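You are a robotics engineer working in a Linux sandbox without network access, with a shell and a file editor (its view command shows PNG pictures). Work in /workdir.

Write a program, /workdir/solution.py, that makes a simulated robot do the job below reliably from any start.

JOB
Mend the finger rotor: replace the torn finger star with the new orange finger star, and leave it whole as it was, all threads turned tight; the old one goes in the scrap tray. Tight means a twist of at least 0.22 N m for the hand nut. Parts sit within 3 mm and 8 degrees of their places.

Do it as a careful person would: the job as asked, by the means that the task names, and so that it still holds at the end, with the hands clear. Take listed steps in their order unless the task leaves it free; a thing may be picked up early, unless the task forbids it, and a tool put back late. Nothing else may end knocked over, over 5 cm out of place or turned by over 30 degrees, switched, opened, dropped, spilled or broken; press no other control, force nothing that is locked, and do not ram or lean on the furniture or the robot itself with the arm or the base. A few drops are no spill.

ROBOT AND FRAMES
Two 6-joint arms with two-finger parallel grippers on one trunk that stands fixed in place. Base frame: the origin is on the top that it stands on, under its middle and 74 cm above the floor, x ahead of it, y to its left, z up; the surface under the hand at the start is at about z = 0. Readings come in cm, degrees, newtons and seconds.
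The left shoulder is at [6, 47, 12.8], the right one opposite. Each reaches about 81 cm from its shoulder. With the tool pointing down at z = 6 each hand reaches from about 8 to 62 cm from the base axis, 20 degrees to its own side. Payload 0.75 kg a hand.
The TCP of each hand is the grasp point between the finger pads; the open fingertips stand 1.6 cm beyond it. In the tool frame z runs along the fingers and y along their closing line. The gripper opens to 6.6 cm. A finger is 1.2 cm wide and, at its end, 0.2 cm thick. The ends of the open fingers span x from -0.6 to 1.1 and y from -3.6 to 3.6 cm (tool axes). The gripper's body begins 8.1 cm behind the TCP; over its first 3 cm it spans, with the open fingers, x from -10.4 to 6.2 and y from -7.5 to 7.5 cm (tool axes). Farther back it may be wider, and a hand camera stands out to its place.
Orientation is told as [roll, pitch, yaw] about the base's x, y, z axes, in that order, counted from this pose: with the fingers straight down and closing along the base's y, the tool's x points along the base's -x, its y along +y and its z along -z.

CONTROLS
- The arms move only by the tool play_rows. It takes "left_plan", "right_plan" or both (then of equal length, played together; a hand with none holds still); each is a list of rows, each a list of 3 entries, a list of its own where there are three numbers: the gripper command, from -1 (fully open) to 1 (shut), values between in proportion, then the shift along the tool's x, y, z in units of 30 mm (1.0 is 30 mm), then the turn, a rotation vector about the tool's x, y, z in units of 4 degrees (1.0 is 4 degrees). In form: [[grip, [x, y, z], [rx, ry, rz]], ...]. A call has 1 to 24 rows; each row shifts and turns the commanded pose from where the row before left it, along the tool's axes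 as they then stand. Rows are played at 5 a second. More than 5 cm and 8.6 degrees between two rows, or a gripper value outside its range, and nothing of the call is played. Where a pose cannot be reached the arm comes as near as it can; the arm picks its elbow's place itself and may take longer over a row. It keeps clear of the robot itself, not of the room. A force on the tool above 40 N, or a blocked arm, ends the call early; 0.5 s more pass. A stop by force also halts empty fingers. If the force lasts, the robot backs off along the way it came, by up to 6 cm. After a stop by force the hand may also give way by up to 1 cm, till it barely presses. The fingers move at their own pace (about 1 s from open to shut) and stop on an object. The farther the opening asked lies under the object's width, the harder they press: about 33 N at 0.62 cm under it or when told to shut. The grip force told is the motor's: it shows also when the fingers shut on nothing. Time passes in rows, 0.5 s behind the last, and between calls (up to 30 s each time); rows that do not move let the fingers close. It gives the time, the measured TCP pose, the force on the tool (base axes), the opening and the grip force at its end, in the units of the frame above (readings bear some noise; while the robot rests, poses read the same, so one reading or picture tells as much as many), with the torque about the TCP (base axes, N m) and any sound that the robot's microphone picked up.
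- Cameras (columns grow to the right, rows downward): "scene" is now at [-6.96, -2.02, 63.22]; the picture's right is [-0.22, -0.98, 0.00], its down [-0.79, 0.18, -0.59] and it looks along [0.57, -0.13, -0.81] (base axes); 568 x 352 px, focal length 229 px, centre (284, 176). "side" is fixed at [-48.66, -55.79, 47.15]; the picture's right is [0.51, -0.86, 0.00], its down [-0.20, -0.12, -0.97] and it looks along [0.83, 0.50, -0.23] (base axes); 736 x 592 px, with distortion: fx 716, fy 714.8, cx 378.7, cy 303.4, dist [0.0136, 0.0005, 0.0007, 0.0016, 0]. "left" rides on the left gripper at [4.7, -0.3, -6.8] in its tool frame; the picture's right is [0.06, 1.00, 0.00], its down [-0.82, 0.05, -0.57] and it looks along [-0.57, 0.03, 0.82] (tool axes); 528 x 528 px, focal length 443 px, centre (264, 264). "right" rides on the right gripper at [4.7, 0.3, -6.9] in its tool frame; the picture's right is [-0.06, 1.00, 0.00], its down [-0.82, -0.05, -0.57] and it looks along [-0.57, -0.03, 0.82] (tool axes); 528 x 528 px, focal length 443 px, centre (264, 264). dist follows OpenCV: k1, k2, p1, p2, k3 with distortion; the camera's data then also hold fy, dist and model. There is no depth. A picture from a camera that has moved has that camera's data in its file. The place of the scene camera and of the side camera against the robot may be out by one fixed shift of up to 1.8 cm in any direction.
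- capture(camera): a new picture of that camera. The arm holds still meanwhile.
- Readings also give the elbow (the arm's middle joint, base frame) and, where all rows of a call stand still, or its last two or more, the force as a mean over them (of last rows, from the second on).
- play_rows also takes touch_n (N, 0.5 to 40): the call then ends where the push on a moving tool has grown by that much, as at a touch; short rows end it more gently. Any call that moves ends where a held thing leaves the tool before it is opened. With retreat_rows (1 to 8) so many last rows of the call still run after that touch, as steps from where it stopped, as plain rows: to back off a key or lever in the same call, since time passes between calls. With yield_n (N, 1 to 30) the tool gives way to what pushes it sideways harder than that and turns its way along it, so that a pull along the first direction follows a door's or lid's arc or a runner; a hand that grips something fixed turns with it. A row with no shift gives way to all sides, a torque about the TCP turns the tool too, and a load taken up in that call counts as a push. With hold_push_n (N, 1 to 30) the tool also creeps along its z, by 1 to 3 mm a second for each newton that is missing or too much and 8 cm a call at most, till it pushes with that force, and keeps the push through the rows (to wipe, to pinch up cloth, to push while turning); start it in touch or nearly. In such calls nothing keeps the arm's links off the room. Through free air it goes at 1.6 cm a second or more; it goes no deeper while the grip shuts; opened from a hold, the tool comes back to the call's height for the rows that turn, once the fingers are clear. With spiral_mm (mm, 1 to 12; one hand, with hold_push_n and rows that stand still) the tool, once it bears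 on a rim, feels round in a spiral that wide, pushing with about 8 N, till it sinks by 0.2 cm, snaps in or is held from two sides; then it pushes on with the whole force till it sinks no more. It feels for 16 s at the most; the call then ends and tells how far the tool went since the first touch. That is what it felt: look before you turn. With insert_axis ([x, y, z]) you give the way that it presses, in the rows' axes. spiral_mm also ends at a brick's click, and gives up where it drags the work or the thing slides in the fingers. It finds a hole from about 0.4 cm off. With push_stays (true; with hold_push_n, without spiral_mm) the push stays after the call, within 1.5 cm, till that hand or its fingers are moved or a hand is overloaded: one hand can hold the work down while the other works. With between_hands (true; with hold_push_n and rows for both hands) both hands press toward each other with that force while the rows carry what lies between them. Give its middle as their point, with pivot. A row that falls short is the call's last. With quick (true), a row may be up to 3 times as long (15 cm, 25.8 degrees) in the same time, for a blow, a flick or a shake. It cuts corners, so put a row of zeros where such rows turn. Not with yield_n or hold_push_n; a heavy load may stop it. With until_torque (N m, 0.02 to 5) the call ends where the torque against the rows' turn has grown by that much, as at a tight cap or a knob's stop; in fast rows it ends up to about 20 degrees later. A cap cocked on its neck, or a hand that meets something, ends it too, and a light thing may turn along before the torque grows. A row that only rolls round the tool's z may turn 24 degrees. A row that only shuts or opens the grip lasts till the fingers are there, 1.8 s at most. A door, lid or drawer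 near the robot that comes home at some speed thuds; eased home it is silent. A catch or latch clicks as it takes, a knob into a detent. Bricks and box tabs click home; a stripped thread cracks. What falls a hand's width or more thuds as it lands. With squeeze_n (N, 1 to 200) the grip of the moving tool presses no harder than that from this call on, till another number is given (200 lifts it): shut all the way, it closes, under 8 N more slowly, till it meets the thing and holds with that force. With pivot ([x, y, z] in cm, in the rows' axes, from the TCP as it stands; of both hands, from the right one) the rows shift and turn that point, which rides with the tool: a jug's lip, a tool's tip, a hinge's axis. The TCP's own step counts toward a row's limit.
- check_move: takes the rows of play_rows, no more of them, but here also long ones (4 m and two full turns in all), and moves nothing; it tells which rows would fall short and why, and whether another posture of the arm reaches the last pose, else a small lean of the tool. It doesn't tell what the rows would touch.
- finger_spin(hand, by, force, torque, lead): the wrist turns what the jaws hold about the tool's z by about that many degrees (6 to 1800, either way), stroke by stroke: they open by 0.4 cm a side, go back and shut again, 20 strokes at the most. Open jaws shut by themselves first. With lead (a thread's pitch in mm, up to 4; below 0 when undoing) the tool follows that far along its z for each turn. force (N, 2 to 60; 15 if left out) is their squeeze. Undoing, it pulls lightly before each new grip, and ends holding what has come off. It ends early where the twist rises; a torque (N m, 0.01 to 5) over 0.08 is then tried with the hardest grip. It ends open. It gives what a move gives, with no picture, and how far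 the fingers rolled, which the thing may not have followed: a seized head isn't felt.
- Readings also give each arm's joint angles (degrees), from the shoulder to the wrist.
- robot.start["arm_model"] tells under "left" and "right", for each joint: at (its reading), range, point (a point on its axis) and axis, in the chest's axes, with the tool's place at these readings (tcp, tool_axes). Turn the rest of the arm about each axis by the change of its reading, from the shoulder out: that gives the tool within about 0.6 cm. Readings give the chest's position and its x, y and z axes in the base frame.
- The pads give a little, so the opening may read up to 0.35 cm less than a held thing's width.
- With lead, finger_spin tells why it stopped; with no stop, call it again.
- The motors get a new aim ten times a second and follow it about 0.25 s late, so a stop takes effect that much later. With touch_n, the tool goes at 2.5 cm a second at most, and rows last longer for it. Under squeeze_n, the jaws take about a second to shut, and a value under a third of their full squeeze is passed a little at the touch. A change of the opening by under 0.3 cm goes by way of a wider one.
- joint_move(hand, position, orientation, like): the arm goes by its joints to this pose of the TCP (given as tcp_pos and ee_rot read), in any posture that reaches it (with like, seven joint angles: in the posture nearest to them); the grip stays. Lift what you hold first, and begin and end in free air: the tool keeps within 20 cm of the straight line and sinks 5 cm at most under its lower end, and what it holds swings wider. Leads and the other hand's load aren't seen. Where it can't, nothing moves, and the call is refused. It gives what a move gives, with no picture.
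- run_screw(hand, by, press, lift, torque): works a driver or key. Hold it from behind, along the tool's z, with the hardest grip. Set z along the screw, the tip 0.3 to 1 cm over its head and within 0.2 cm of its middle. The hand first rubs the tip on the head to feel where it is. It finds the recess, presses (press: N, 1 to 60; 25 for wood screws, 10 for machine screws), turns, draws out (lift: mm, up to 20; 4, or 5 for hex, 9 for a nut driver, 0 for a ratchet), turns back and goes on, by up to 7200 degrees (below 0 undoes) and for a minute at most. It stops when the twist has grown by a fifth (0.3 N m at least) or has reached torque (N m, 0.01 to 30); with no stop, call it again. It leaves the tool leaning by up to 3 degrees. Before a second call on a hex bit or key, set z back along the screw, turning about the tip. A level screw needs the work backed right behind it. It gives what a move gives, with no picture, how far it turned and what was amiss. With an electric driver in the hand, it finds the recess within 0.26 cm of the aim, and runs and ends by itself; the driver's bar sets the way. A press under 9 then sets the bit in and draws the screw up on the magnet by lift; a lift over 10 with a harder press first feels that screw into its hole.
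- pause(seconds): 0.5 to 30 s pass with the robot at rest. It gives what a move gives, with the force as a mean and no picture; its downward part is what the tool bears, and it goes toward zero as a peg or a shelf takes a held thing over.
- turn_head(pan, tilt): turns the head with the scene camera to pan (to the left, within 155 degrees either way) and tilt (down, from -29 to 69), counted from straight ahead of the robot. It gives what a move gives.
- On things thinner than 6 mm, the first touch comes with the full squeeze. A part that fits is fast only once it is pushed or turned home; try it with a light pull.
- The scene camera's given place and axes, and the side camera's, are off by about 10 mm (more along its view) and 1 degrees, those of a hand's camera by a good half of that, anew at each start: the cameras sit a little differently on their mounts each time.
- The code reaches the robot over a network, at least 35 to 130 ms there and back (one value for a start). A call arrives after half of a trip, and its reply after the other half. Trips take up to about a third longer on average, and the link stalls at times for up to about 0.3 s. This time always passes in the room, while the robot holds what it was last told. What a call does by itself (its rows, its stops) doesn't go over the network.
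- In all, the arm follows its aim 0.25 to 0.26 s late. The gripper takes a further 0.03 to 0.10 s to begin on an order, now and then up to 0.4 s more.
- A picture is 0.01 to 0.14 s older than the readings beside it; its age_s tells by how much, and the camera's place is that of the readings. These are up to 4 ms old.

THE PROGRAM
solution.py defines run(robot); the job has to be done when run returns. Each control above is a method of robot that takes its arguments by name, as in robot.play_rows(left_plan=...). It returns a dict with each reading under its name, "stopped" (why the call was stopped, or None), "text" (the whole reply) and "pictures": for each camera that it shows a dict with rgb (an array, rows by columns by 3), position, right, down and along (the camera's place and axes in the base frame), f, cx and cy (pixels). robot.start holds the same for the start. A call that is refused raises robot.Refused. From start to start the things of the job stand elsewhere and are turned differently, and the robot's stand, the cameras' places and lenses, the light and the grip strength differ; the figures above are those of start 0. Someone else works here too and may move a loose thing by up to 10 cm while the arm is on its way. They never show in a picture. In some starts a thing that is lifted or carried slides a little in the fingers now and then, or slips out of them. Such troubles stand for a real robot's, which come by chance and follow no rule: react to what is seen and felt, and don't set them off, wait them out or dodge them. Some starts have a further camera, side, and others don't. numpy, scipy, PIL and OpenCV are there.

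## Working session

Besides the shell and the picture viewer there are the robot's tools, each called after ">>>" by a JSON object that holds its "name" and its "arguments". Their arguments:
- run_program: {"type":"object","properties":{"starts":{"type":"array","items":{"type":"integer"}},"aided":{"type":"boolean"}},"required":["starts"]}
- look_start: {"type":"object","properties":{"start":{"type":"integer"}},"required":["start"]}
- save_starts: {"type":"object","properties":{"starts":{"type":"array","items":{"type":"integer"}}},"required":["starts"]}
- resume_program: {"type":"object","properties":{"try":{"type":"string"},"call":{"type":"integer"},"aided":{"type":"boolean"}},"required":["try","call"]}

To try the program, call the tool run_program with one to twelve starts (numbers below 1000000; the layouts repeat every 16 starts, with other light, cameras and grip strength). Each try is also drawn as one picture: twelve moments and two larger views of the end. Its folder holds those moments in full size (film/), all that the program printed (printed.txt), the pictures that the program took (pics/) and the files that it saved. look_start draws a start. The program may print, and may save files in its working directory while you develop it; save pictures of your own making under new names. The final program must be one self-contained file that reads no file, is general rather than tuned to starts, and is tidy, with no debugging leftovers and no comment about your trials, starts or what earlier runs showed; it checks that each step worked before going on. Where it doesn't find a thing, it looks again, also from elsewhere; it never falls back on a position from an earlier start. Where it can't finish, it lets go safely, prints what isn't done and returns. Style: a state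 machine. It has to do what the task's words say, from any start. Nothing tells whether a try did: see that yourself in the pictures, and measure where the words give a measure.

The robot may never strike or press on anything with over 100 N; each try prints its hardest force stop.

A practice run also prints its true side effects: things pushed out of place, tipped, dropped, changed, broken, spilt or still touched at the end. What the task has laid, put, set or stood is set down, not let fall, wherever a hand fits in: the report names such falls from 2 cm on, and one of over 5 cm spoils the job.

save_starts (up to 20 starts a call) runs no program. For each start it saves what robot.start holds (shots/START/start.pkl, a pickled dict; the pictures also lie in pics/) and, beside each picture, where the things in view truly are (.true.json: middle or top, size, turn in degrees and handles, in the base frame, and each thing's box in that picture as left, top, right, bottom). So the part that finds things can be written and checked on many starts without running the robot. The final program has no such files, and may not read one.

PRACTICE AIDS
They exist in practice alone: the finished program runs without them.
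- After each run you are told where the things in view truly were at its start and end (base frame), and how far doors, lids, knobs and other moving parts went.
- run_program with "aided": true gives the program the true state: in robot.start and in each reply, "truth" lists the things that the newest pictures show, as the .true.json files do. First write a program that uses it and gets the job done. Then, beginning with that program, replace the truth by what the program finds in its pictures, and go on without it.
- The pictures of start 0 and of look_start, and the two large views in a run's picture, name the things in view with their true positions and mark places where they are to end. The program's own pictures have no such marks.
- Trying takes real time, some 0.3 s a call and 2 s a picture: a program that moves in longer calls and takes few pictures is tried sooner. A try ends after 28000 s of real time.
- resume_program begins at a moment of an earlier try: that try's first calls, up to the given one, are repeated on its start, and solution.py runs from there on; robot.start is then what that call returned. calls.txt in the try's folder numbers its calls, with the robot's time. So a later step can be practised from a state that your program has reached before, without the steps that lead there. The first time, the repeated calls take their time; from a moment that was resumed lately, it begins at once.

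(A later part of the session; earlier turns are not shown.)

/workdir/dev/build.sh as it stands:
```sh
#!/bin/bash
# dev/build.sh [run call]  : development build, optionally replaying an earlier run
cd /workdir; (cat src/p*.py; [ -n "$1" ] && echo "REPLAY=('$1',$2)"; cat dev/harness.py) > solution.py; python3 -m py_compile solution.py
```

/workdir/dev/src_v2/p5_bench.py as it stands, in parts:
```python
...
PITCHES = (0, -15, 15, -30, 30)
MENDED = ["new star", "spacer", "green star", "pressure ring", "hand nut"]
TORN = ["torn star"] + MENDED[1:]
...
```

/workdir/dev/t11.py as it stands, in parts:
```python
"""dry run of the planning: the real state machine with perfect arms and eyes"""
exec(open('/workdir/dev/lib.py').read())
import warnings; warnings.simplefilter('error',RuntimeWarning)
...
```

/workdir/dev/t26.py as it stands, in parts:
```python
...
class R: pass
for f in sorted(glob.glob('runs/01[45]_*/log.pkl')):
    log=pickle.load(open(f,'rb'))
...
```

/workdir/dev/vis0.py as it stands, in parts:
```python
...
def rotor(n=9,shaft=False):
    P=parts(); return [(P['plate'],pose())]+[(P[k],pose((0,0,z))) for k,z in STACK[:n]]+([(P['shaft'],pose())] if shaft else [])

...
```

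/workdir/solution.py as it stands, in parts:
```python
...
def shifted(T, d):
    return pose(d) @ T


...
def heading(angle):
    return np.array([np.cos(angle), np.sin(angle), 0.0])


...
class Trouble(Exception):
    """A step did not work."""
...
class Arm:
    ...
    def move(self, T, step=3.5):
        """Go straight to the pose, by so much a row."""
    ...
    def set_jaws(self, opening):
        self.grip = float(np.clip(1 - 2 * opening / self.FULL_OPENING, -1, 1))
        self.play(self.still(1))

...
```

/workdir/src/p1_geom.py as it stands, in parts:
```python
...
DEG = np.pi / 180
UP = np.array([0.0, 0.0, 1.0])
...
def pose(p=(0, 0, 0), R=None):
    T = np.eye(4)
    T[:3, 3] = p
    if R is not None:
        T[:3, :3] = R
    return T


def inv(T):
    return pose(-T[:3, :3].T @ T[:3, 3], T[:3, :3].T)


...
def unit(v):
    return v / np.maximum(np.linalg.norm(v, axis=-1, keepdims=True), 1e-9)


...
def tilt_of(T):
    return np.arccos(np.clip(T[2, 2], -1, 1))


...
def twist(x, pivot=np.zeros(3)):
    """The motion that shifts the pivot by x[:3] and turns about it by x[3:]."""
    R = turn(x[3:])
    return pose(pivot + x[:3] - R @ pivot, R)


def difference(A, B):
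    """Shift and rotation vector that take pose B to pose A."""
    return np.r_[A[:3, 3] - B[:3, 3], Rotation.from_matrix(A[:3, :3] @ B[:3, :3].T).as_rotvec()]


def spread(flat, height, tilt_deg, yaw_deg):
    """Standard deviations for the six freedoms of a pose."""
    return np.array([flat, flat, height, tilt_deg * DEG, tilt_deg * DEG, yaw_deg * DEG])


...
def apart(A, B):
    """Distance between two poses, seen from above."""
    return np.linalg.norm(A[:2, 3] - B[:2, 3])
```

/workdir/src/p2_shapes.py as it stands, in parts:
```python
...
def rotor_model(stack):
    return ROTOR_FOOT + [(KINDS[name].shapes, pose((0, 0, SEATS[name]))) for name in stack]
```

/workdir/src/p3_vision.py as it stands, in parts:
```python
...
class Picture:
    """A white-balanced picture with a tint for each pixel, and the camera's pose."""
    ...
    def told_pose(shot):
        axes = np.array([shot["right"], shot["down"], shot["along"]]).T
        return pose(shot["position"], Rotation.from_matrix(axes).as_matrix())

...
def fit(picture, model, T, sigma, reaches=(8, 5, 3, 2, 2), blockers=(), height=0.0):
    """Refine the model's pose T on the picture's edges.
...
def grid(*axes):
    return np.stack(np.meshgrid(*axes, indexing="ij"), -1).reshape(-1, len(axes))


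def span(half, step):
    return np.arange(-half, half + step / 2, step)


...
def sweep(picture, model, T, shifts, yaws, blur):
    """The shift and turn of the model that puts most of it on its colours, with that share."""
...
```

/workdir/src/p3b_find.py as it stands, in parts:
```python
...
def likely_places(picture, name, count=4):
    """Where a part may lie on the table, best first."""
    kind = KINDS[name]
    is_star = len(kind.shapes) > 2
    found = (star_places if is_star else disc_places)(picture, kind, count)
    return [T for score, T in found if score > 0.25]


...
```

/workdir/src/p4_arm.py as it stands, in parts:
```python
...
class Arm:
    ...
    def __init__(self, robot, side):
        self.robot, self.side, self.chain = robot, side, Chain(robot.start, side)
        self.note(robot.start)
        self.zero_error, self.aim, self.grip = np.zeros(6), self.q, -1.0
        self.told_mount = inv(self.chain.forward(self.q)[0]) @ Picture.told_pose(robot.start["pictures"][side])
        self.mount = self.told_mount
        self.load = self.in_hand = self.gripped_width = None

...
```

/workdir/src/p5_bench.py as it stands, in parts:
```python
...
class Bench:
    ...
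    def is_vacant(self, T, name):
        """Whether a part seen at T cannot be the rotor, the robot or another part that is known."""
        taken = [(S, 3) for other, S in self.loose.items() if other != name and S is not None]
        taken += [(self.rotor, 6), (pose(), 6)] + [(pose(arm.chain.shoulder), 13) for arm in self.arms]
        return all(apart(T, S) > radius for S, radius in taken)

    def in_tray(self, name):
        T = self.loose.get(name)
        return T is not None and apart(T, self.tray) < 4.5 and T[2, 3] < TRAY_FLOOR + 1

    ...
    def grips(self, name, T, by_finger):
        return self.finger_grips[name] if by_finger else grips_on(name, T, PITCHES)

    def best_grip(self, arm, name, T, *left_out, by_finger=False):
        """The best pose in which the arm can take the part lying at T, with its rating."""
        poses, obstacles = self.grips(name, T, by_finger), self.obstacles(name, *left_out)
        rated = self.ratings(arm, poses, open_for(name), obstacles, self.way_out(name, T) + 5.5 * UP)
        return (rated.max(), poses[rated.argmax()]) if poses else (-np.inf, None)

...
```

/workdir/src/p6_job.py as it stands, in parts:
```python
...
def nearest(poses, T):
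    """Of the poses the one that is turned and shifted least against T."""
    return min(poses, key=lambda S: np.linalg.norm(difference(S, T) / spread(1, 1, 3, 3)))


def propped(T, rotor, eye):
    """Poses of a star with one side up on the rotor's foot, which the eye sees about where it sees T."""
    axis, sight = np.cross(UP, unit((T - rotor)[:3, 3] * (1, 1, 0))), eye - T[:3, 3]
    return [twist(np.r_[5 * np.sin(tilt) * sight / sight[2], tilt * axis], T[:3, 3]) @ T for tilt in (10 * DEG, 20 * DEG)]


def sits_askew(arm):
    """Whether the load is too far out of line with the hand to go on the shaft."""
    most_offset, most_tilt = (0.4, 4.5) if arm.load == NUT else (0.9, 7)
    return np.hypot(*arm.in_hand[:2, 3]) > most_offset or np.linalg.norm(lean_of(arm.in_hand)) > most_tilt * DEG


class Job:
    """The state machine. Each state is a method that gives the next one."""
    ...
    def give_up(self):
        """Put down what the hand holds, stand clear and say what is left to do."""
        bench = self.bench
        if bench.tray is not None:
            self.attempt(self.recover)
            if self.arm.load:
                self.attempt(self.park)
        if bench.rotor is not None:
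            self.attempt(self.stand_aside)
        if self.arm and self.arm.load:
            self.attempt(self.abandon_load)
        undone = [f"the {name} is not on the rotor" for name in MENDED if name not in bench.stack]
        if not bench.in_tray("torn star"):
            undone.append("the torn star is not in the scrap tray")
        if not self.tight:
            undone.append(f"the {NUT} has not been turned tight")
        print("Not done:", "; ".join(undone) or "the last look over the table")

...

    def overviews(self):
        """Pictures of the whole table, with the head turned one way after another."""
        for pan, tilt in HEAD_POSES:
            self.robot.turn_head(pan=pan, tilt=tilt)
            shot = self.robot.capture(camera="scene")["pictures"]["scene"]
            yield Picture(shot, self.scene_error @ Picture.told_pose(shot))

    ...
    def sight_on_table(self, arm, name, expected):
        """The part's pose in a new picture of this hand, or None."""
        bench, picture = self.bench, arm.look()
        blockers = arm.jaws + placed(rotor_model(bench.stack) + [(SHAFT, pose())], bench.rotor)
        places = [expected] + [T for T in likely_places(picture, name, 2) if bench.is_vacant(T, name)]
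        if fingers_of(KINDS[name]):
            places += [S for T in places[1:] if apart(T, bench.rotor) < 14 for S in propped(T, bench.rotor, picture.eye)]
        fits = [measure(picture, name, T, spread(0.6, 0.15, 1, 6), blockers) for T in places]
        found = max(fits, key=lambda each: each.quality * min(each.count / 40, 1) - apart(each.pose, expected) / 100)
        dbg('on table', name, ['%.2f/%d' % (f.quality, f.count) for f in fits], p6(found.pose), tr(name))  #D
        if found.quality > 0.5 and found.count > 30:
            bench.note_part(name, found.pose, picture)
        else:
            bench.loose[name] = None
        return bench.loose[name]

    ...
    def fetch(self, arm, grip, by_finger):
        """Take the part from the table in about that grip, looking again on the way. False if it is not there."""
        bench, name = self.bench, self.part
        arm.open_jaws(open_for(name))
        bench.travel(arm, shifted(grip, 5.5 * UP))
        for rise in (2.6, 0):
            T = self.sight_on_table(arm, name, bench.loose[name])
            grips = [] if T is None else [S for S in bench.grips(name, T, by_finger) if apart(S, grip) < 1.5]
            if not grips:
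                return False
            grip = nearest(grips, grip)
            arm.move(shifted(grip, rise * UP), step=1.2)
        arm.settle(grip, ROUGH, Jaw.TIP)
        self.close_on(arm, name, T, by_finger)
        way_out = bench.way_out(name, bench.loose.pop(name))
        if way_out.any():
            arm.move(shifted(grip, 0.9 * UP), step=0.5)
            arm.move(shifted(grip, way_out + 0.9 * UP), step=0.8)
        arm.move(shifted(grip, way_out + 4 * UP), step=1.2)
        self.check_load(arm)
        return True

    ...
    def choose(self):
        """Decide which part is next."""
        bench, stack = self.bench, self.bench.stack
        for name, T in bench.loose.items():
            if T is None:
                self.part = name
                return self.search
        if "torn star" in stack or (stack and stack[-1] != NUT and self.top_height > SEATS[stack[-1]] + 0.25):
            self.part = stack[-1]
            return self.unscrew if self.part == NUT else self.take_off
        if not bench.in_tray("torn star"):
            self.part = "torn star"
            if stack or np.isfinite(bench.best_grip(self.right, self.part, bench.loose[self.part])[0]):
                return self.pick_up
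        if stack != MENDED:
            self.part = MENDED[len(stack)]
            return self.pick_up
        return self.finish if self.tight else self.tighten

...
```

```bash
cd /workdir; python3 - <<'E'
def sub(path, old, new, n=1):
    s=open(path).read(); assert s.count(old)==n, (path, old, s.count(old)); open(path,'w').write(s.replace(old,new))
def between(path, a, b, new):
    s=open(path).read(); i=s.index(a); j=s.index(b,i); open(path,'w').write(s[:i]+new+s[j:])
B,J,A='src/p5_bench.py','src/p6_job.py','src/p4_arm.py'
between(J,'def propped(','def sits_askew','')
sub(B,'''    def in_tray(self, name):''','''    def is_at_rotor(self, T):
        """Whether a star lying at T reaches over the rotor's foot."""
        return apart(T, self.rotor) < 13

    def propped(self, T, eye):
        """Poses of a star with one side up on the rotor's foot, which the eye sees about where it sees T."""
        axis, sight = np.cross(UP, unit((T - self.rotor)[:3, 3] * (1, 1, 0))), eye - T[:3, 3]
        tilts = (10 * DEG, 20 * DEG) if self.is_at_rotor(T) and tilt_of(T) < 3 * DEG else ()
        return [twist(np.r_[5 * np.sin(tilt) * sight / sight[2], tilt * axis], T[:3, 3]) @ T for tilt in tilts]

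    def in_tray(self, name):''')
sub(J,"            places += [S for T in places[1:] if apart(T, bench.rotor) < 14 for S in propped(T, bench.rotor, picture.eye)]\n",
      "            places += [S for T in places for S in bench.propped(T, picture.eye)]\n")
sub(J,'''            grips = [] if T is None else [S for S in bench.grips(name, T, by_finger) if apart(S, grip) < 1.5]
            if not grips:
                return False
            grip = nearest(grips, grip)
''','''            expected, grip = grip, None if T is None else nearest(bench.grips(name, T, by_finger), grip)
            if grip is None or apart(grip, expected) > 1.5:
                return False
''')
sub(J,'''    """Of the poses the one that is turned and shifted least against T."""
    return min(poses, key=lambda S: np.linalg.norm(difference(S, T) / spread(1, 1, 3, 3)))''','''    """Of the poses the one that is turned and shifted least against T, if there is one."""
    return min(poses, key=lambda S: np.linalg.norm(difference(S, T) / spread(1, 1, 3, 3)), default=None)''')
sub(J,'''            self.part = "torn star"
            if stack or np.isfinite(bench.best_grip(self.right, self.part, bench.loose[self.part])[0]):
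''','''            self.part, T = "torn star", bench.loose["torn star"]
            if stack or bench.is_at_rotor(T) or np.isfinite(bench.best_grip(self.right, self.part, T)[0]):
''')
E
awk 'length > 120 && !/#D$/ {print FILENAME": "FNR": "length}' src/*.py
cat > dev/t32.py <<'E'
"""offline: find dropped stars in the hand pictures of the drop tests, and plan a grip"""
exec(open('/workdir/dev/lib.py').read())
def dbg(*a): pass
def tr(n): return ''
class R:
    class Refused(Exception): pass
ims=[]
for run in sorted(glob.glob('runs/022_*')):
    L=pickle.load(open(run+'/log.pkl','rb')); r=R(); r.start=L[0][2]
    pauses=[k for k,(n,kw,x) in enumerate(L) if n=='pause']
    for k,name,stack in ((pauses[2],'green star',TORN[:2]),(pauses[4],'torn star',[])):
        job=Job(r); b=job.bench; b.stack=stack; b.rotor=pose((23.5,5,0))
        sc=next(x for n,kw,x in L[k:] if kw.get('camera')=='scene'); shot=sc['pictures']['scene']; pic=Picture(shot,Picture.told_pose(shot))
        f=fit(pic,rotor_model(stack),sweep(pic,rotor_model(stack),b.rotor,grid(span(3,.5),span(3,.5),span(2,1)),[0],1)[1],spread(1.5,1.5,1,1),(3,2,2),height=8); pic.camera=b.rotor@inv(f.pose)@pic.camera
        t=[t for t in sc['truth'] if t['name']==name.replace(' ',' finger ') and np.hypot(t['centre'][0]-23.5,t['centre'][1]-5)>1]
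        if not t: continue
        t=t[0]; pl=[T for T in likely_places(pic,name,8) if b.is_vacant(T,name)]
        print(run[-6:],name,t['centre'],t['tilt'],'overview',[(round(np.hypot(*(T[:2,3]-t['centre'][:2])),1)) for T in pl])
E
python3 dev/t32.py; python3 dev/t11.py 0 1 2 3 4 5 6 7 8 9 10 11 12 13 14 15 | cut -c1-210
```

```text
start0 green star [25.4, 14.5, 2.5] 14 overview [np.float64(0.8), np.float64(2.9), np.float64(2.4), np.float64(3.6), np.float64(3.0)]
start0 torn star [16.9, -2.0, 5.5] 71 overview [np.float64(17.2), np.float64(1.9), np.float64(20.2), np.float64(18.4), np.float64(17.4), np.float64(15.3), np.float64(5.0)]
start1 green star [25.0, 32.3, 1.2] 180 overview [np.float64(1.1), np.float64(2.5), np.float64(2.3), np.float64(3.6), np.float64(4.2), np.float64(3.7)]
start1 torn star [8.3, 6.1, 2.5] 155 overview [np.float64(20.9), np.float64(0.9), np.float64(21.1), np.float64(24.1), np.float64(18.9), np.float64(22.5), np.float64(18.1)]
start2 green star [34.7, 16.7, 1.2] 180 overview [np.float64(1.1), np.float64(1.9), np.float64(3.5), np.float64(2.8), np.float64(2.6), np.float64(4.2)]
start2 torn star [17.9, -2.9, 2.5] 21 overview [np.float64(11.4), np.float64(0.6), np.float64(13.1), np.float64(14.5), np.float64(13.4), np.float64(10.0)]
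start4 green star [21.8, 18.7, 1.7] 165 overview [np.float64(0.9), np.float64(2.9), np.float64(2.3), np.float64(3.9), np.float64(3.4), np.float64(3.4)]
start4 torn star [11.9, 0.0, 1.5] 4 overview [np.float64(13.1), np.float64(0.2), np.float64(3.1), np.float64(12.7), np.float64(16.1), np.float64(14.5), np.float64(15.6)]
start5 green star [22.1, 16.3, 2.0] 9 overview [np.float64(0.7), np.float64(3.5), np.float64(2.8), np.float64(3.7), np.float64(2.4)]
start5 torn star [12.8, 1.7, 2.9] 22 overview [np.float64(14.6), np.float64(1.0), np.float64(11.6), np.float64(16.3), np.float64(17.3), np.float64(4.1), np.float64(14.4)]
start6 torn star [16.9, -2.5, 2.3] 12 overview [np.float64(21.9), np.float64(0.3), np.float64(24.7), np.float64(24.3), np.float64(22.3), np.float64(21.7), np.float64(19.0)]
start7 green star [23.4, 13.2, 5.4] 47 overview [np.float64(2.2), np.float64(5.1), np.float64(5.2), np.float64(1.7), np.float64(1.6)]
start7 torn star [23.8, -2.5, 6.2] 53 overview [np.float64(9.6), np.float64(5.6), np.float64(3.2), np.float64(12.5), np.float64(11.9), np.float64(9.2), np.float64(6.3), np.float64(3.4)]
start8 green star [23.9, 12.1, 6.2] 49 overview [np.float64(4.0), np.float64(1.2), np.float64(3.4)]
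start8 torn star [15.5, -1.2, 1.8] 11 overview [np.float64(12.2), np.float64(0.3), np.float64(9.1), np.float64(14.8), np.float64(14.9), np.float64(3.3), np.float64(10.8)]
0 new at 33,-9 | tor l>12,-10 | get tor [2.8, 2.4] | tor r>30,-35 | get new [-4.3, 2.7] | new r>12,-10 | get new [2.7, 2.6] | OK 6.3
1 new at 23,-9 | tor l>39,42 | get new [-1.5, 2.0] | new r>12,-10 | get new [2.5, 2.9] | get tor [2.8, -inf] | tor l>12,-10 | get tor [2.6, 1.8] | tor r>29,-35 | OK 8.2
2 new at 23,-14 | tor l>39,42 | get new [-inf, 2.9] | new r>12,-10 | get new [2.5, 2.9] | get tor [2.8, -inf] | tor l>12,-10 | get tor [2.6, 1.8] | tor r>30,-35 | OK 8.8
3 new at 35,-7 | tor l>10,10 | get tor [1.6, 1.3] | tor r>29,-40 | get new [-inf, -0.2] | new r>41,0 | get new [0.3, 0.3] | new l>49,14 | get new [3.0, -inf] | OK 14.8
4 new at 16,-12 | tor l>39,0 | get tor [2.6, 2.8] | tor r>30,-35 | get new [0.2, 2.9] | new r>12,-10 | get new [2.5, 2.9] | OK 6.7
5 new at 21,-10 | tor l>39,42 | get new [-1.1, 1.4] | new r>12,-10 | get new [2.7, 2.6] | get tor [3.0, -inf] | tor l>12,-10 | get tor [2.6, 1.8] | tor r>30,-35 | OK 8.0
6 new at 37,-12 | tor l>11,-10 | get tor [2.1, 1.6] | tor r>29,-35 | get new [-3.4, 2.9] | new r>12,-10 | get new [2.5, 2.9] | OK 6.5
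7 new at 31,-9 | tor l>12,-10 | get tor [2.8, 2.4] | tor r>30,-35 | get new [-7.6, 2.5] | new r>12,-10 | get new [2.5, 2.9] | OK 6.1
8 new at 23,-10 | tor l>39,42 | get new [-3.4, 2.0] | new r>12,-10 | get new [2.7, 2.6] | get tor [3.0, -inf] | tor l>12,-10 | get tor [2.6, 1.8] | tor r>29,-35 | OK 7.8
9 new at 34,-7 | tor l>12,-10 | get tor [2.8, 2.4] | tor r>29,-35 | get new [-4.8, 1.6] | new r>12,-10 | get new [2.5, 2.9] | OK 5.9
10 new at 37,1 | tor l>12,-10 | get tor [2.8, 2.4] | tor r>30,-35 | get new [1.1, -0.3] | OK 5.9
11 new at 34,-14 | tor l>12,-10 | get tor [2.8, 2.4] | tor r>29,-35 | get new [-inf, 2.9] | new r>12,-10 | get new [2.5, 2.9] | OK 5.9
12 new at 36,-8 | tor l>12,-10 | get tor [2.8, 2.4] | tor r>30,-35 | get new [-0.7, 2.6] | new r>12,-10 | get new [2.5, 2.9] | OK 6.1
13 new at 32,-15 | tor l>12,-10 | get tor [2.8, 2.4] | tor r>29,-35 | get new [-inf, 2.9] | new r>12,-10 | get new [2.5, 2.9] | OK 5.8
14 new at 17,-13 | tor l>39,42 | get new [0.3, 3.0] | new r>12,-10 | get new [2.5, 2.9] | get tor [2.8, -inf] | tor l>12,-10 | get tor [2.6, 1.8] | tor r>29,-35 | OK 7.6
15 new at 36,-3 | tor l>12,-10 | get tor [2.8, 2.4] | tor r>29,-35 | get new [-6.1, 2.2] | new r>12,-10 | get new [2.5, 2.9] | OK 6.5
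```

```bash
cd /workdir; cat > dev/hack.py <<'E'
_deliver, _run2 = Job.deliver, run
def deliver(s):
    arm, name = s.arm, s.part
    rng = np.random.default_rng(int(abs(arm.zero_error).sum() * 1e9))
    if hasattr(s, 'dropped') or name != ('green star' if rng.random() < 0.4 else 'torn star'):
        return _deliver(s)
    s.dropped = True
    d, ang = rng.uniform(10.5, 13), rng.uniform(-190, -130) if name == 'torn star' else rng.uniform(30, 150)
    arm.move(shifted(arm.tool, d * heading(ang * DEG)), step=3)
    arm.set_jaws(5.6); s.robot.pause(seconds=1.0)
    raise Trouble('TEST DROP of the %s, %.1f cm toward %.0f' % (name, d, ang))
def run(robot):
    star = [t['centre'] for t in robot.start['truth'] if t['name'] == 'orange finger star' and t['centre'][2] < 2][0]
    Job.deliver = deliver if np.hypot(star[0] - 23.2, star[1] + 10.4) > 0.3 else _deliver
    _run2(robot)
E
dev/build.sh; cat dev/hack.py >> solution.py; python3 -m py_compile solution.py
```

```text
(no output)
```

>>> {"name": "run_program", "arguments": {"starts": [104,0,2,5,6,7], "aided": true}}

```text
start 104: the program ran to its end; ended at 658 s after 405 calls; force stops 0; side effects: none; picture: runs/023_start104/film.png
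truly, at the start (base frame, cm): orange finger star middle [23.5, 5.0, 4.2], turned -90.0 degrees; spacer middle [23.5, 5.0, 6.2], turned -90.0 degrees; green finger star middle [23.5, 5.0, 8.2], turned -90.0 degrees; spacer middle [23.5, 5.0, 10.2], turned -90.0 degrees; orange finger star middle [23.2, -10.4, 1.2], turned 147.0 degrees; spacer middle [23.5, 5.0, 14.2], turned -90.0 degrees; green finger star middle [23.5, 5.0, 16.2], turned -90.0 degrees; pressure ring middle [23.5, 5.0, 17.9], turned -90.0 degrees; hand nut middle [23.5, 5.0, 19.5], turned -90.0 degrees; torn finger star middle [23.5, 5.0, 12.2], turned -90.0 degrees; rotor scrap top [29.0, -35.0, 0.4], turned -90.0 degrees; scrap tray middle [29.0, -35.0, 1.8], turned -90.0 degrees; leaflet middle [54.3, -13.7, 13.3], turned -88.0 degrees
truly, at the end (base frame, cm): orange finger star middle [23.5, 5.0, 4.2], turned -90.0 degrees; spacer middle [23.5, 5.0, 6.2], turned -90.0 degrees; green finger star middle [23.5, 5.0, 8.2], turned -90.0 degrees; spacer middle [23.5, 5.0, 10.2], turned -90.0 degrees; orange finger star middle [23.5, 5.0, 12.2], turned -151.0 degrees; spacer middle [23.5, 4.9, 14.2], turned 25.0 degrees; green finger star middle [23.5, 5.0, 16.2], turned -90.0 degrees; pressure ring middle [23.5, 4.9, 17.9], turned -157.0 degrees; hand nut middle [23.5, 5.0, 19.5], turned 107.0 degrees; torn finger star middle [28.5, -35.3, 1.6], turned 0.0 degrees; rotor scrap top [29.0, -35.0, 0.4], turned -90.0 degrees; scrap tray middle [29.0, -35.0, 1.8], turned -90.0 degrees; filter screen middle [44.5, -55.0, 2.9], turned -98.0 degrees; grease box middle [65.0, 49.0, 3.5], turned -84.0 degrees
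The rotor is mended, its nut is tight and the torn star lies in the scrap tray.

start 0: the program ran to its end; ended at 564 s after 336 calls; force stops 0; side effects: rotor worn star was dropped, not set down; picture: runs/023_start0/film.png
truly, at the start (base frame, cm): orange finger star middle [23.5, 5.0, 4.2], turned -90.0 degrees; spacer middle [23.5, 5.0, 6.2], turned -90.0 degrees; green finger star middle [23.5, 5.0, 8.2], turned -90.0 degrees; spacer middle [23.5, 5.0, 10.2], turned -90.0 degrees; orange finger star middle [32.9, -9.0, 1.2], turned -157.0 degrees; spacer middle [23.5, 5.0, 14.2], turned -90.0 degrees; green finger star middle [23.5, 5.0, 16.2], turned -90.0 degrees; pressure ring middle [23.5, 5.0, 17.9], turned -90.0 degrees; hand nut middle [23.5, 5.0, 19.5], turned -90.0 degrees; torn finger star middle [23.5, 5.0, 12.2], turned -90.0 degrees; rotor scrap top [29.0, -35.0, 0.4], turned -90.0 degrees; scrap tray middle [29.0, -35.0, 1.8], turned -90.0 degrees; leaflet middle [60.2, -30.1, 13.3], turned -98.0 degrees
truly, at the end (base frame, cm): orange finger star middle [23.5, 5.0, 4.2], turned -92.0 degrees; spacer middle [23.5, 5.0, 6.2], turned -92.0 degrees; green finger star middle [23.5, 5.0, 8.2], turned -92.0 degrees; spacer middle [23.5, 5.0, 10.2], turned -92.0 degrees; orange finger star middle [23.5, 5.0, 12.2], turned -150.0 degrees; spacer middle [30.9, 36.8, 0.8], turned -45.0 degrees; green finger star middle [38.0, 20.9, 1.2], turned -60.0 degrees; pressure ring middle [15.0, 25.2, 0.5], turned -150.0 degrees; hand nut middle [27.0, 26.0, 1.2], turned 120.0 degrees; torn finger star middle [9.7, 4.9, 1.2], turned -86.0 degrees; rotor scrap top [29.0, -35.0, 0.4], turned -90.0 degrees; scrap tray middle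 [29.0, -35.0, 1.8], turned -90.0 degrees; filter screen middle [44.5, -55.0, 2.9], turned -98.0 degrees; leaflet middle [60.2, -30.1, 13.3], turned -98.0 degrees; grease box middle [65.0, 49.0, 3.5], turned -84.0 degrees
deliver: TEST DROP of the torn star, 11.6 cm toward -174
pick_up: no hand can get at the torn star
pick_up: no hand can get at the torn star
pick_up: no hand can get at the torn star
pick_up: no hand can get at the torn star
pick_up: no hand can get at the torn star
pick_up: no hand can get at the torn star
pick_up: no hand can get at the torn star
pick_up: no hand can get at the torn star
pick_up: no hand can get at the torn star
pick_up: no hand can get at the torn star
pick_up: no hand can get at the torn star
pick_up: no hand can get at the torn star
pick_up: no hand can get at the torn star
Not done: the spacer is not on the rotor; the green star is not on the rotor; the pressure ring is not on the rotor; the hand nut is not on the rotor; the torn star is not in the scrap tray; the hand nut has not been turned tight

start 2: the program ran to its end; ended at 855 s after 505 calls; force stops 0; side effects: none; picture: runs/023_start2/film.png
truly, at the start (base frame, cm): orange finger star middle [23.5, 5.0, 4.2], turned -90.0 degrees; spacer middle [23.5, 5.0, 6.2], turned -90.0 degrees; green finger star middle [23.5, 5.0, 8.2], turned -90.0 degrees; spacer middle [23.5, 5.0, 10.2], turned -90.0 degrees; orange finger star middle [23.0, -13.6, 1.2], turned 165.0 degrees; spacer middle [23.5, 5.0, 14.2], turned -90.0 degrees; green finger star middle [23.5, 5.0, 16.2], turned -90.0 degrees; pressure ring middle [23.5, 5.0, 17.9], turned -90.0 degrees; hand nut middle [23.5, 5.0, 19.5], turned -90.0 degrees; torn finger star middle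 [23.5, 5.0, 12.2], turned -90.0 degrees; rotor scrap top [29.0, -35.0, 0.4], turned -90.0 degrees; leaflet middle [52.8, -22.4, 13.3], turned -89.0 degrees; scrap tray middle [29.0, -35.0, 1.8], turned -90.0 degrees
truly, at the end (base frame, cm): orange finger star middle [23.5, 5.0, 4.2], turned -90.0 degrees; spacer middle [23.5, 5.0, 6.2], turned -90.0 degrees; green finger star middle [23.5, 5.0, 8.2], turned -91.0 degrees; spacer middle [23.5, 5.0, 10.2], turned -90.0 degrees; orange finger star middle [23.0, -13.6, 1.2], turned 165.0 degrees; spacer middle [23.5, 4.9, 14.2], turned -58.0 degrees; green finger star middle [24.4, 11.7, 7.3], turned -29.0 degrees; pressure ring middle [38.7, 26.2, 0.5], turned -91.0 degrees; hand nut middle [26.5, 26.0, 1.2], turned 121.0 degrees; torn finger star middle [23.5, 5.0, 12.2], turned -84.0 degrees; rotor scrap top [29.0, -35.0, 0.4], turned -90.0 degrees; filter screen middle [44.5, -55.0, 2.9], turned -98.0 degrees; scrap tray middle [29.0, -35.0, 1.8], turned -90.0 degrees; leaflet middle [52.8, -22.4, 13.3], turned -89.0 degrees; grease box middle [65.0, 49.0, 3.5], turned -84.0 degrees
deliver: TEST DROP of the green star, 11.6 cm toward 74
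search: the green star is not to be found
search: the green star is not to be found
search: the green star is not to be found
search: the green star is not to be found
search: the green star is not to be found
search: the green star is not to be found
search: the green star is not to be found
search: the green star is not to be found
search: the green star is not to be found
search: the green star is not to be found
search: the green star is not to be found
search: the green star is not to be found
search: the green star is not to be found
Not done: the new star is not on the rotor; the green star is not on the rotor; the pressure ring is not on the rotor; the hand nut is not on the rotor; the torn star is not in the scrap tray; the hand nut has not been turned tight

start 5: the program ran to its end; ended at 1091 s after 666 calls; force stops 0; side effects: none; picture: runs/023_start5/film.png
truly, at the start (base frame, cm): orange finger star middle [23.5, 5.0, 4.2], turned -90.0 degrees; spacer middle [23.5, 5.0, 6.2], turned -90.0 degrees; green finger star middle [23.5, 5.0, 8.2], turned -90.0 degrees; spacer middle [23.5, 5.0, 10.2], turned -90.0 degrees; orange finger star middle [20.9, -10.4, 1.2], turned 76.0 degrees; spacer middle [23.5, 5.0, 14.2], turned -90.0 degrees; green finger star middle [23.5, 5.0, 16.2], turned -90.0 degrees; pressure ring middle [23.5, 5.0, 17.9], turned -90.0 degrees; hand nut middle [23.5, 5.0, 19.5], turned -90.0 degrees; torn finger star middle [23.5, 5.0, 12.2], turned -90.0 degrees; rotor scrap top [29.0, -35.0, 0.4], turned -90.0 degrees; leaflet middle [56.8, -22.7, 13.3], turned -75.0 degrees; scrap tray middle [29.0, -35.0, 1.8], turned -90.0 degrees
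truly, at the end (base frame, cm): orange finger star middle [23.5, 5.0, 4.2], turned -87.0 degrees; spacer middle [23.5, 5.0, 6.2], turned -86.0 degrees; green finger star middle [23.5, 5.0, 8.2], turned -89.0 degrees; spacer middle [23.6, 5.0, 10.2], turned -88.0 degrees; orange finger star middle [23.5, 5.0, 12.2], turned 150.0 degrees; spacer middle [23.5, 5.0, 14.1], turned -134.0 degrees; green finger star middle [23.5, 5.0, 16.1], turned 90.0 degrees; pressure ring middle [23.4, 5.0, 17.8], turned -150.0 degrees; hand nut middle [29.2, 14.1, 1.7], turned -132.0 degrees; torn finger star middle [29.1, -35.5, 1.6], turned 60.0 degrees; rotor scrap top [29.0, -35.0, 0.4], turned -90.0 degrees; scrap tray middle [29.0, -35.0, 1.8], turned -90.0 degrees; filter screen middle [44.5, -55.0, 2.9], turned -98.0 degrees; leaflet middle [56.8, -22.7, 13.3], turned -75.0 degrees; grease box middle [65.0, 49.0, 3.5], turned -84.0 degrees
deliver: TEST DROP of the green star, 12.5 cm toward 123
screw_on: the left arm was stopped in row 8 (left hand): the held thing left the tool; the commanded pose is now the measured one
search: the hand nut is not to be found
search: the hand nut is not to be found
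search: the hand nut is not to be found
search: the hand nut is not to be found
search: the hand nut is not to be found
search: the hand nut is not to be found
search: the hand nut is not to be found
search: the hand nut is not to be found
search: the hand nut is not to be found
search: the hand nut is not to be found
search: the hand nut is not to be found
search: the hand nut is not to be found
Not done: the hand nut is not on the rotor; the hand nut has not been turned tight

start 6: the program ran to its end; ended at 634 s after 406 calls; force stops 0; side effects: none; picture: runs/023_start6/film.png
truly, at the start (base frame, cm): orange finger star middle [23.5, 5.0, 4.2], turned -90.0 degrees; spacer middle [23.5, 5.0, 6.2], turned -90.0 degrees; green finger star middle [23.5, 5.0, 8.2], turned -90.0 degrees; spacer middle [23.5, 5.0, 10.2], turned -90.0 degrees; orange finger star middle [36.5, -12.2, 1.2], turned -130.0 degrees; spacer middle [23.5, 5.0, 14.2], turned -90.0 degrees; green finger star middle [23.5, 5.0, 16.2], turned -90.0 degrees; pressure ring middle [23.5, 5.0, 17.9], turned -90.0 degrees; hand nut middle [23.5, 5.0, 19.5], turned -90.0 degrees; torn finger star middle [23.5, 5.0, 12.2], turned -90.0 degrees; rotor scrap top [29.0, -35.0, 0.4], turned -90.0 degrees; scrap tray middle [29.0, -35.0, 1.8], turned -90.0 degrees; leaflet middle [59.0, -10.8, 13.3], turned -90.0 degrees
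truly, at the end (base frame, cm): orange finger star middle [23.5, 5.0, 4.2], turned -90.0 degrees; spacer middle [23.5, 5.0, 6.2], turned -90.0 degrees; green finger star middle [23.5, 5.0, 8.2], turned -90.0 degrees; spacer middle [23.4, 5.0, 10.2], turned -90.0 degrees; orange finger star middle [23.5, 5.0, 12.2], turned -91.0 degrees; spacer middle [23.5, 5.1, 14.2], turned -75.0 degrees; green finger star middle [23.5, 5.0, 16.2], turned -91.0 degrees; pressure ring middle [23.6, 4.9, 17.9], turned -152.0 degrees; hand nut middle [23.5, 5.0, 19.5], turned 108.0 degrees; torn finger star middle [28.4, -35.3, 1.6], turned -1.0 degrees; rotor scrap top [29.0, -35.0, 0.4], turned -90.0 degrees; scrap tray middle [29.0, -35.0, 1.8], turned -90.0 degrees; filter screen middle [44.5, -55.0, 2.9], turned -98.0 degrees; grease box middle [65.0, 49.0, 3.5], turned -84.0 degrees
deliver: TEST DROP of the torn star, 11.4 cm toward -187
The rotor is mended, its nut is tight and the torn star lies in the scrap tray.

start 7: the program ran to its end; ended at 1906 s after 1355 calls; force stops 0; side effects: rotor worn star was dropped, not set down; picture: runs/023_start7/film.png
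truly, at the start (base frame, cm): orange finger star middle [23.5, 5.0, 4.2], turned -90.0 degrees; spacer middle [23.5, 5.0, 6.2], turned -90.0 degrees; green finger star middle [23.5, 5.0, 8.2], turned -90.0 degrees; spacer middle [23.5, 5.0, 10.2], turned -90.0 degrees; orange finger star middle [30.8, -8.8, 1.2], turned -40.0 degrees; spacer middle [23.5, 5.0, 14.2], turned -90.0 degrees; green finger star middle [23.5, 5.0, 16.2], turned -90.0 degrees; pressure ring middle [23.5, 5.0, 17.9], turned -90.0 degrees; hand nut middle [23.5, 5.0, 19.5], turned -90.0 degrees; torn finger star middle [23.5, 5.0, 12.2], turned -90.0 degrees; rotor scrap top [29.0, -35.0, 0.4], turned -90.0 degrees; leaflet middle [54.6, -28.9, 13.3], turned -90.0 degrees; scrap tray middle [29.0, -35.0, 1.8], turned -90.0 degrees
truly, at the end (base frame, cm): orange finger star middle [23.5, 5.0, 4.2], turned -91.0 degrees; spacer middle [23.5, 5.0, 6.2], turned -91.0 degrees; green finger star middle [23.5, 5.0, 8.2], turned -91.0 degrees; spacer middle [23.4, 5.0, 10.2], turned -91.0 degrees; orange finger star middle [30.8, -8.8, 1.2], turned -40.0 degrees; spacer middle [30.6, 37.2, 0.8], turned -39.0 degrees; green finger star middle [38.5, 23.3, 1.2], turned -59.0 degrees; pressure ring middle [14.9, 25.5, 0.5], turned -144.0 degrees; hand nut middle [27.0, 26.3, 1.2], turned 121.0 degrees; torn finger star middle [14.4, -2.1, 1.7], turned -86.0 degrees; rotor scrap top [29.0, -35.0, 0.4], turned -90.0 degrees; scrap tray middle [29.0, -35.0, 1.8], turned -90.0 degrees; filter screen middle [44.5, -55.0, 2.9], turned -98.0 degrees; leaflet middle [54.6, -28.9, 13.3], turned -90.0 degrees; grease box middle [65.0, 49.0, 3.5], turned -84.0 degrees
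deliver: TEST DROP of the torn star, 11.8 cm toward -144
Not done: the new star is not on the rotor; the spacer is not on the rotor; the green star is not on the rotor; the pressure ring is not on the rotor; the hand nut is not on the rotor; the torn star is not in the scrap tray; the hand nut has not been turned tight
```

```bash
cd /workdir; cp dev/final_v6.py solution.py; f=runs/023_start5/notes.txt; n=$(grep -n "left the tool" $f | head -1 | cut -d: -f1); sed -n "$((n-8)),$((n+3))p" $f | cut -c1-190; tail -n +$n $f | grep -v '   \. ' | sed -n '3,22p' | cut -c1-200; echo; grep -v '   \. ' $f | grep -A16 "TEST DROP" | cut -c1-200; echo; grep -v '   \. ' runs/023_start7/notes.txt | grep -A24 "TEST DROP" | cut -c1-220
```

```text
[364]    .  l 4  t 558.0 [27.0, 26.44, 5.02] [1.7, 1.5, -34.9] F [-0.2, -2.0, 5.6] T [0.18, 0.2, -0.01] w 5.78 0.0  
[365] on table hand nut ['0.84/79', '0.84/79'] [27.07 25.91  0.07  0.11 -0.08 30.02] [([26.6, 26.0, 1.2], 120.0, 0)]
[366]    .  l 4  t 559.8 [26.82, 26.44, 2.41] [1.4, 1.3, -34.6] F [1.6, -0.6, 4.8] T [0.2, 0.13, 0.0] w 5.78 0.2  
[367]    .  l 1  t 561.0 [26.79, 26.42, 2.38] [1.4, 1.3, -34.2] F [-0.3, 1.0, 6.1] T [-0.08, 0.02, 0.03] w 4.09 33.5  
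[368]    .  l 5  t 562.6 [27.11, 26.54, 6.7] [1.6, 1.2, -34.5] F [0.3, -1.3, -7.1] T [-0.24, -0.19, 0.05] w 4.09 32.9  
[369] in hand hand nut ['0.77'] 72 [-0.05  0.01  0.05  0.63  1.19 -0.17] sits [-0.06  0.01  2.41] 1.5 [([26.9, 26.1, 5.5], 120.0, 0)]
[369] STATE deliver hand nut left
[369] STATE screw_on hand nut left
[370]    .  l 16  t 564.9 [26.27, 18.88, 16.14] [3.4, -0.1, -1.3] F [4.2, -7.0, 1.7] T [0.27, 0.04, 0.02] w 2.48 0.0 STOP stopped in row 8 (left hand): the held thing left the tool; the comm
[370] TROUBLE the left arm was stopped in row 8 (left hand): the held thing left the tool; the commanded pose is now the measured one
[370] STATE recover hand nut left
[371]    .  l 1  t 566.1 [26.28, 18.93, 15.99] [3.3, -0.1, -1.4] F [4.7, -7.4, 2.6] T [0.24, 0.1, 0.02] w 5.78 0.0  
[375] look over [ 29.39 -35.42  -0.01   0.01   0.01   0.26] [ 48.6 -26.8   0.    0.    0.   15. ] 23
[375] STATE choose hand nut left
[375] STATE search hand nut left
[377] look over [ 29.37 -35.41  -0.01   0.01   0.01   0.27] [ 48.6 -26.8   0.    0.    0.   15. ] 24
[377] search [array([ 9.4, 37.8]), array([26.29, 18.46]), array([3. , 1.8]), array([-2.6, 47.6]), array([ 9.2, 56.6]), array([ 5.4, 56.8]), array([  8.2, -49.2]), array([ -3. , -47.6]), array([  8.8, 
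[379] on table hand nut ['0.10/9', '0.00/0', '0.24/23'] [ 29.51  14.49   0.03   0.     0.02 -20.13] [([29.2, 14.1, 1.7], -132.0, 163)]
[382] on table hand nut ['0.00/0', '0.16/15', '0.00/0'] [35.85  4.81  0.    0.    0.   -0.37] [([29.2, 14.1, 1.7], -132.0, 163)]
[385] on table hand nut ['0.27/25', '0.29/27', '0.00/0'] [ 29.58  14.73   0.01  -0.01   0.05 -21.66] [([29.2, 14.1, 1.7], -132.0, 163)]
[387] on table hand nut ['0.02/2', '0.00/0', '0.00/0'] [18.06 14.9   0.02 -0.01 -0.01 19.14] [([29.2, 14.1, 1.7], -132.0, 163)]
[389] on table hand nut ['0.00/0'] [11.85  4.96  0.    0.    0.   -0.37] [([29.2, 14.1, 1.7], -132.0, 163)]
[392] on table hand nut ['0.00/0', '0.00/0', '0.00/0'] [17.78 -5.47  0.    0.    0.   -0.37] [([29.2, 14.1, 1.7], -132.0, 163)]
[394] on table hand nut ['0.00/0', '0.00/0'] [29.78 -5.55  0.    0.    0.   -0.37] [([29.2, 14.1, 1.7], -132.0, 163)]
[394] TROUBLE the hand nut is not to be found
[394] STATE recover hand nut right
[398] look over [ 29.36 -35.42  -0.01   0.01   0.01   0.35] [ 48.6 -26.8   0.    0.    0.   15. ] 24
[398] STATE choose hand nut right
[398] STATE search hand nut right
[400] look over [ 29.35 -35.42  -0.01   0.01   0.01   0.17] [ 48.6 -26.8   0.    0.    0.   15. ] 25
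[400] search [array([3. , 1.8]), array([26.29, 18.46]), array([-2.6, 47.6]), array([ 9.2, 56.4]), array([ 5.4, 56.8]), array([  2.4, -37.8]), array([  8.2, -49.2]), array([ -3. , -47.4]), array([  8.8
[402] on table hand nut ['0.06/6', '0.27/25', '0.00/0'] [ 29.52  14.49   0.03  -0.    -0.03 -20.33] [([29.2, 14.1, 1.7], -132.0, 163)]

[124] TROUBLE TEST DROP of the green star, 12.5 cm toward 123
[124] STATE recover green star left
[129] look over [ 29.2  -35.49  -0.01   0.01   0.    -0.65] [ 48.6 -27.    0.    0.    0.   15. ] 65
[129] STATE choose green star left
[129] STATE search green star left
[131] look over [ 29.2  -35.48  -0.01   0.01   0.    -0.47] [ 48.6 -27.    0.    0.    0.   15. ] 61
[131] search [array([16.2, 13.4]), array([17.22, 15.34]), array([13.2, 13.8]), array([14.6, 10.8]), array([17.4,  9.6]), array([11.6, 11.2]), array([13. ,  8.2]), array([28. ,  5.4]), array([35.85,  4
[133] on table green star ['0.14/31', '0.62/132', '0.00/0', '0.13/33', '0.12/30', '0.98/228', '0.42/97', '0.43/6', '0.00/0'] [14.46 10.7   0.78 -8.23 -4.57 51.88] [([13.9, 10.8, 2.0], -38.0, 9)]
[133] STATE choose green star left
[133] STATE take_off spacer left
[136] on shaft spacer q 1.00 63 [ 0.    0.04 13.4  -0.03  0.23  0.05]
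[136] rotor q 0.67 273 [-0.01  0.04  0.02 -0.05 -0.27  0.7 ]
[140] in hand spacer ['0.91'] 61 [-0.04  0.02  0.03 -0.08 -0.13  0.15] sits [0.1  0.   1.89] 0.2 [([23.5, 5.0, 22.0], -89.0, 0)]
[140] STATE deliver spacer left
[140] STATE park spacer left
[143] in hand spacer ['0.91'] 61 [ 0.   -0.01  0.   -0.12 -0.15  0.08] sits [ 0.09 -0.    1.89] 0.3 [([36.5, 20.3, 4.7], -74.0, 1)]
[144] lowered [ 0.07 -0.    0.73  0.14 -0.1  -0.05]

[162] TROUBLE TEST DROP of the torn star, 11.8 cm toward -144
[162] STATE recover torn star left
[167] look over [ 28.86 -35.41  -0.01   0.01   0.    -0.34] [ 45.4 -30.6   0.    0.    0.    0. ] 58
[167] STATE choose torn star left
[167] STATE search torn star left
[169] look over [ 28.87 -35.38  -0.01   0.01   0.01  -0.02] [ 45.4 -30.4   0.    0.    0.    0. ] 57
[169] search [array([14.6, -2.2]), array([13.81, -1.77]), array([25.2,  5.2]), array([28. , -7.8]), array([30.6, -6. ]), array([30.8, -9. ]), array([ 30.6, -12. ]), array([33.4, -7.4]), array([ 33.4, -10.6]), array([35.5
[171] on table torn star ['0.40/95', '0.40/94', '0.40/103', '0.24/64', '0.41/104', '0.29/76'] [14.6  -2.31  0.85  5.32 -7.64  3.01] [([14.4, -2.1, 1.7], -86.0, 11)]
[173] on table torn star ['0.39/94', '0.39/93', '0.37/96', '0.20/52', '0.36/93', '0.29/77'] [14.6  -2.07 -0.    0.21 -0.27  4.28] [([14.4, -2.1, 1.7], -86.0, 11)]
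[175] on table torn star ['0.08/19'] [28.19 -7.81  0.   -0.03 -0.09 25.41] [([14.4, -2.1, 1.7], -86.0, 11)]
[177] on table torn star ['0.08/19', '0.08/20', '0.06/14'] [30.43 -5.84 -0.02  0.08  0.17 26.91] [([14.4, -2.1, 1.7], -86.0, 11)]
[179] on table torn star ['0.12/30', '0.10/26'] [ 30.14 -11.77   0.    -0.06   0.12  19.67] [([14.4, -2.1, 1.7], -86.0, 11)]
[181] on table torn star ['0.06/16', '0.06/16'] [33.12 -7.33  0.04 -0.2   0.01 24.62] [([14.4, -2.1, 1.7], -86.0, 11)]
[183] on table torn star ['0.10/26', '0.10/24'] [ 33.54 -10.24   0.04  -0.13  -0.12  23.06] [([14.4, -2.1, 1.7], -86.0, 11)]
[186] on table torn star ['0.00/0', '0.00/1', '0.01/3'] [35.52  4.79  0.    0.    0.   -0.37] [([14.4, -2.1, 1.7], -86.0, 11)]
[188] on table torn star ['0.00/0', '0.09/16', '0.00/0', '0.02/5'] [29.59 15.22  0.    0.    0.   -0.37] [([14.4, -2.1, 1.7], -86.0, 11)]
[190] on table torn star ['0.01/3', '0.54/64', '0.00/0', '0.02/5', '0.60/72', '0.28/32'] [14.44 -1.71  0.78  6.54 -7.27  2.19] [([14.4, -2.1, 1.7], -86.0, 11)]
[190] STATE choose torn star left
[190] STATE pick_up torn star left
[190] grip right True rated 0.7 lean 0
[194] on table torn star ['0.29/12'] [14.62 -1.78  0.8   6.42 -7.31  1.51] [([14.4, -2.1, 1.7], -86.0, 11)]
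[194] STATE choose torn star right
[194] STATE search torn star right
[197] look over [ 28.85 -35.39  -0.01   0.01   0.01  -0.31] [ 45.4 -30.6   0.    0.    0.    0. ] 58
[197] search [array([14.6, -2.2]), array([14.44, -1.71]), array([25.2,  5.2]), array([28. , -7.8]), array([ 28.2, -10.8]), array([30.8, -9. ]), array([ 31., -12.]), array([33.4, -7.2]), array([ 33.6, -10.2]), array([35.5
```

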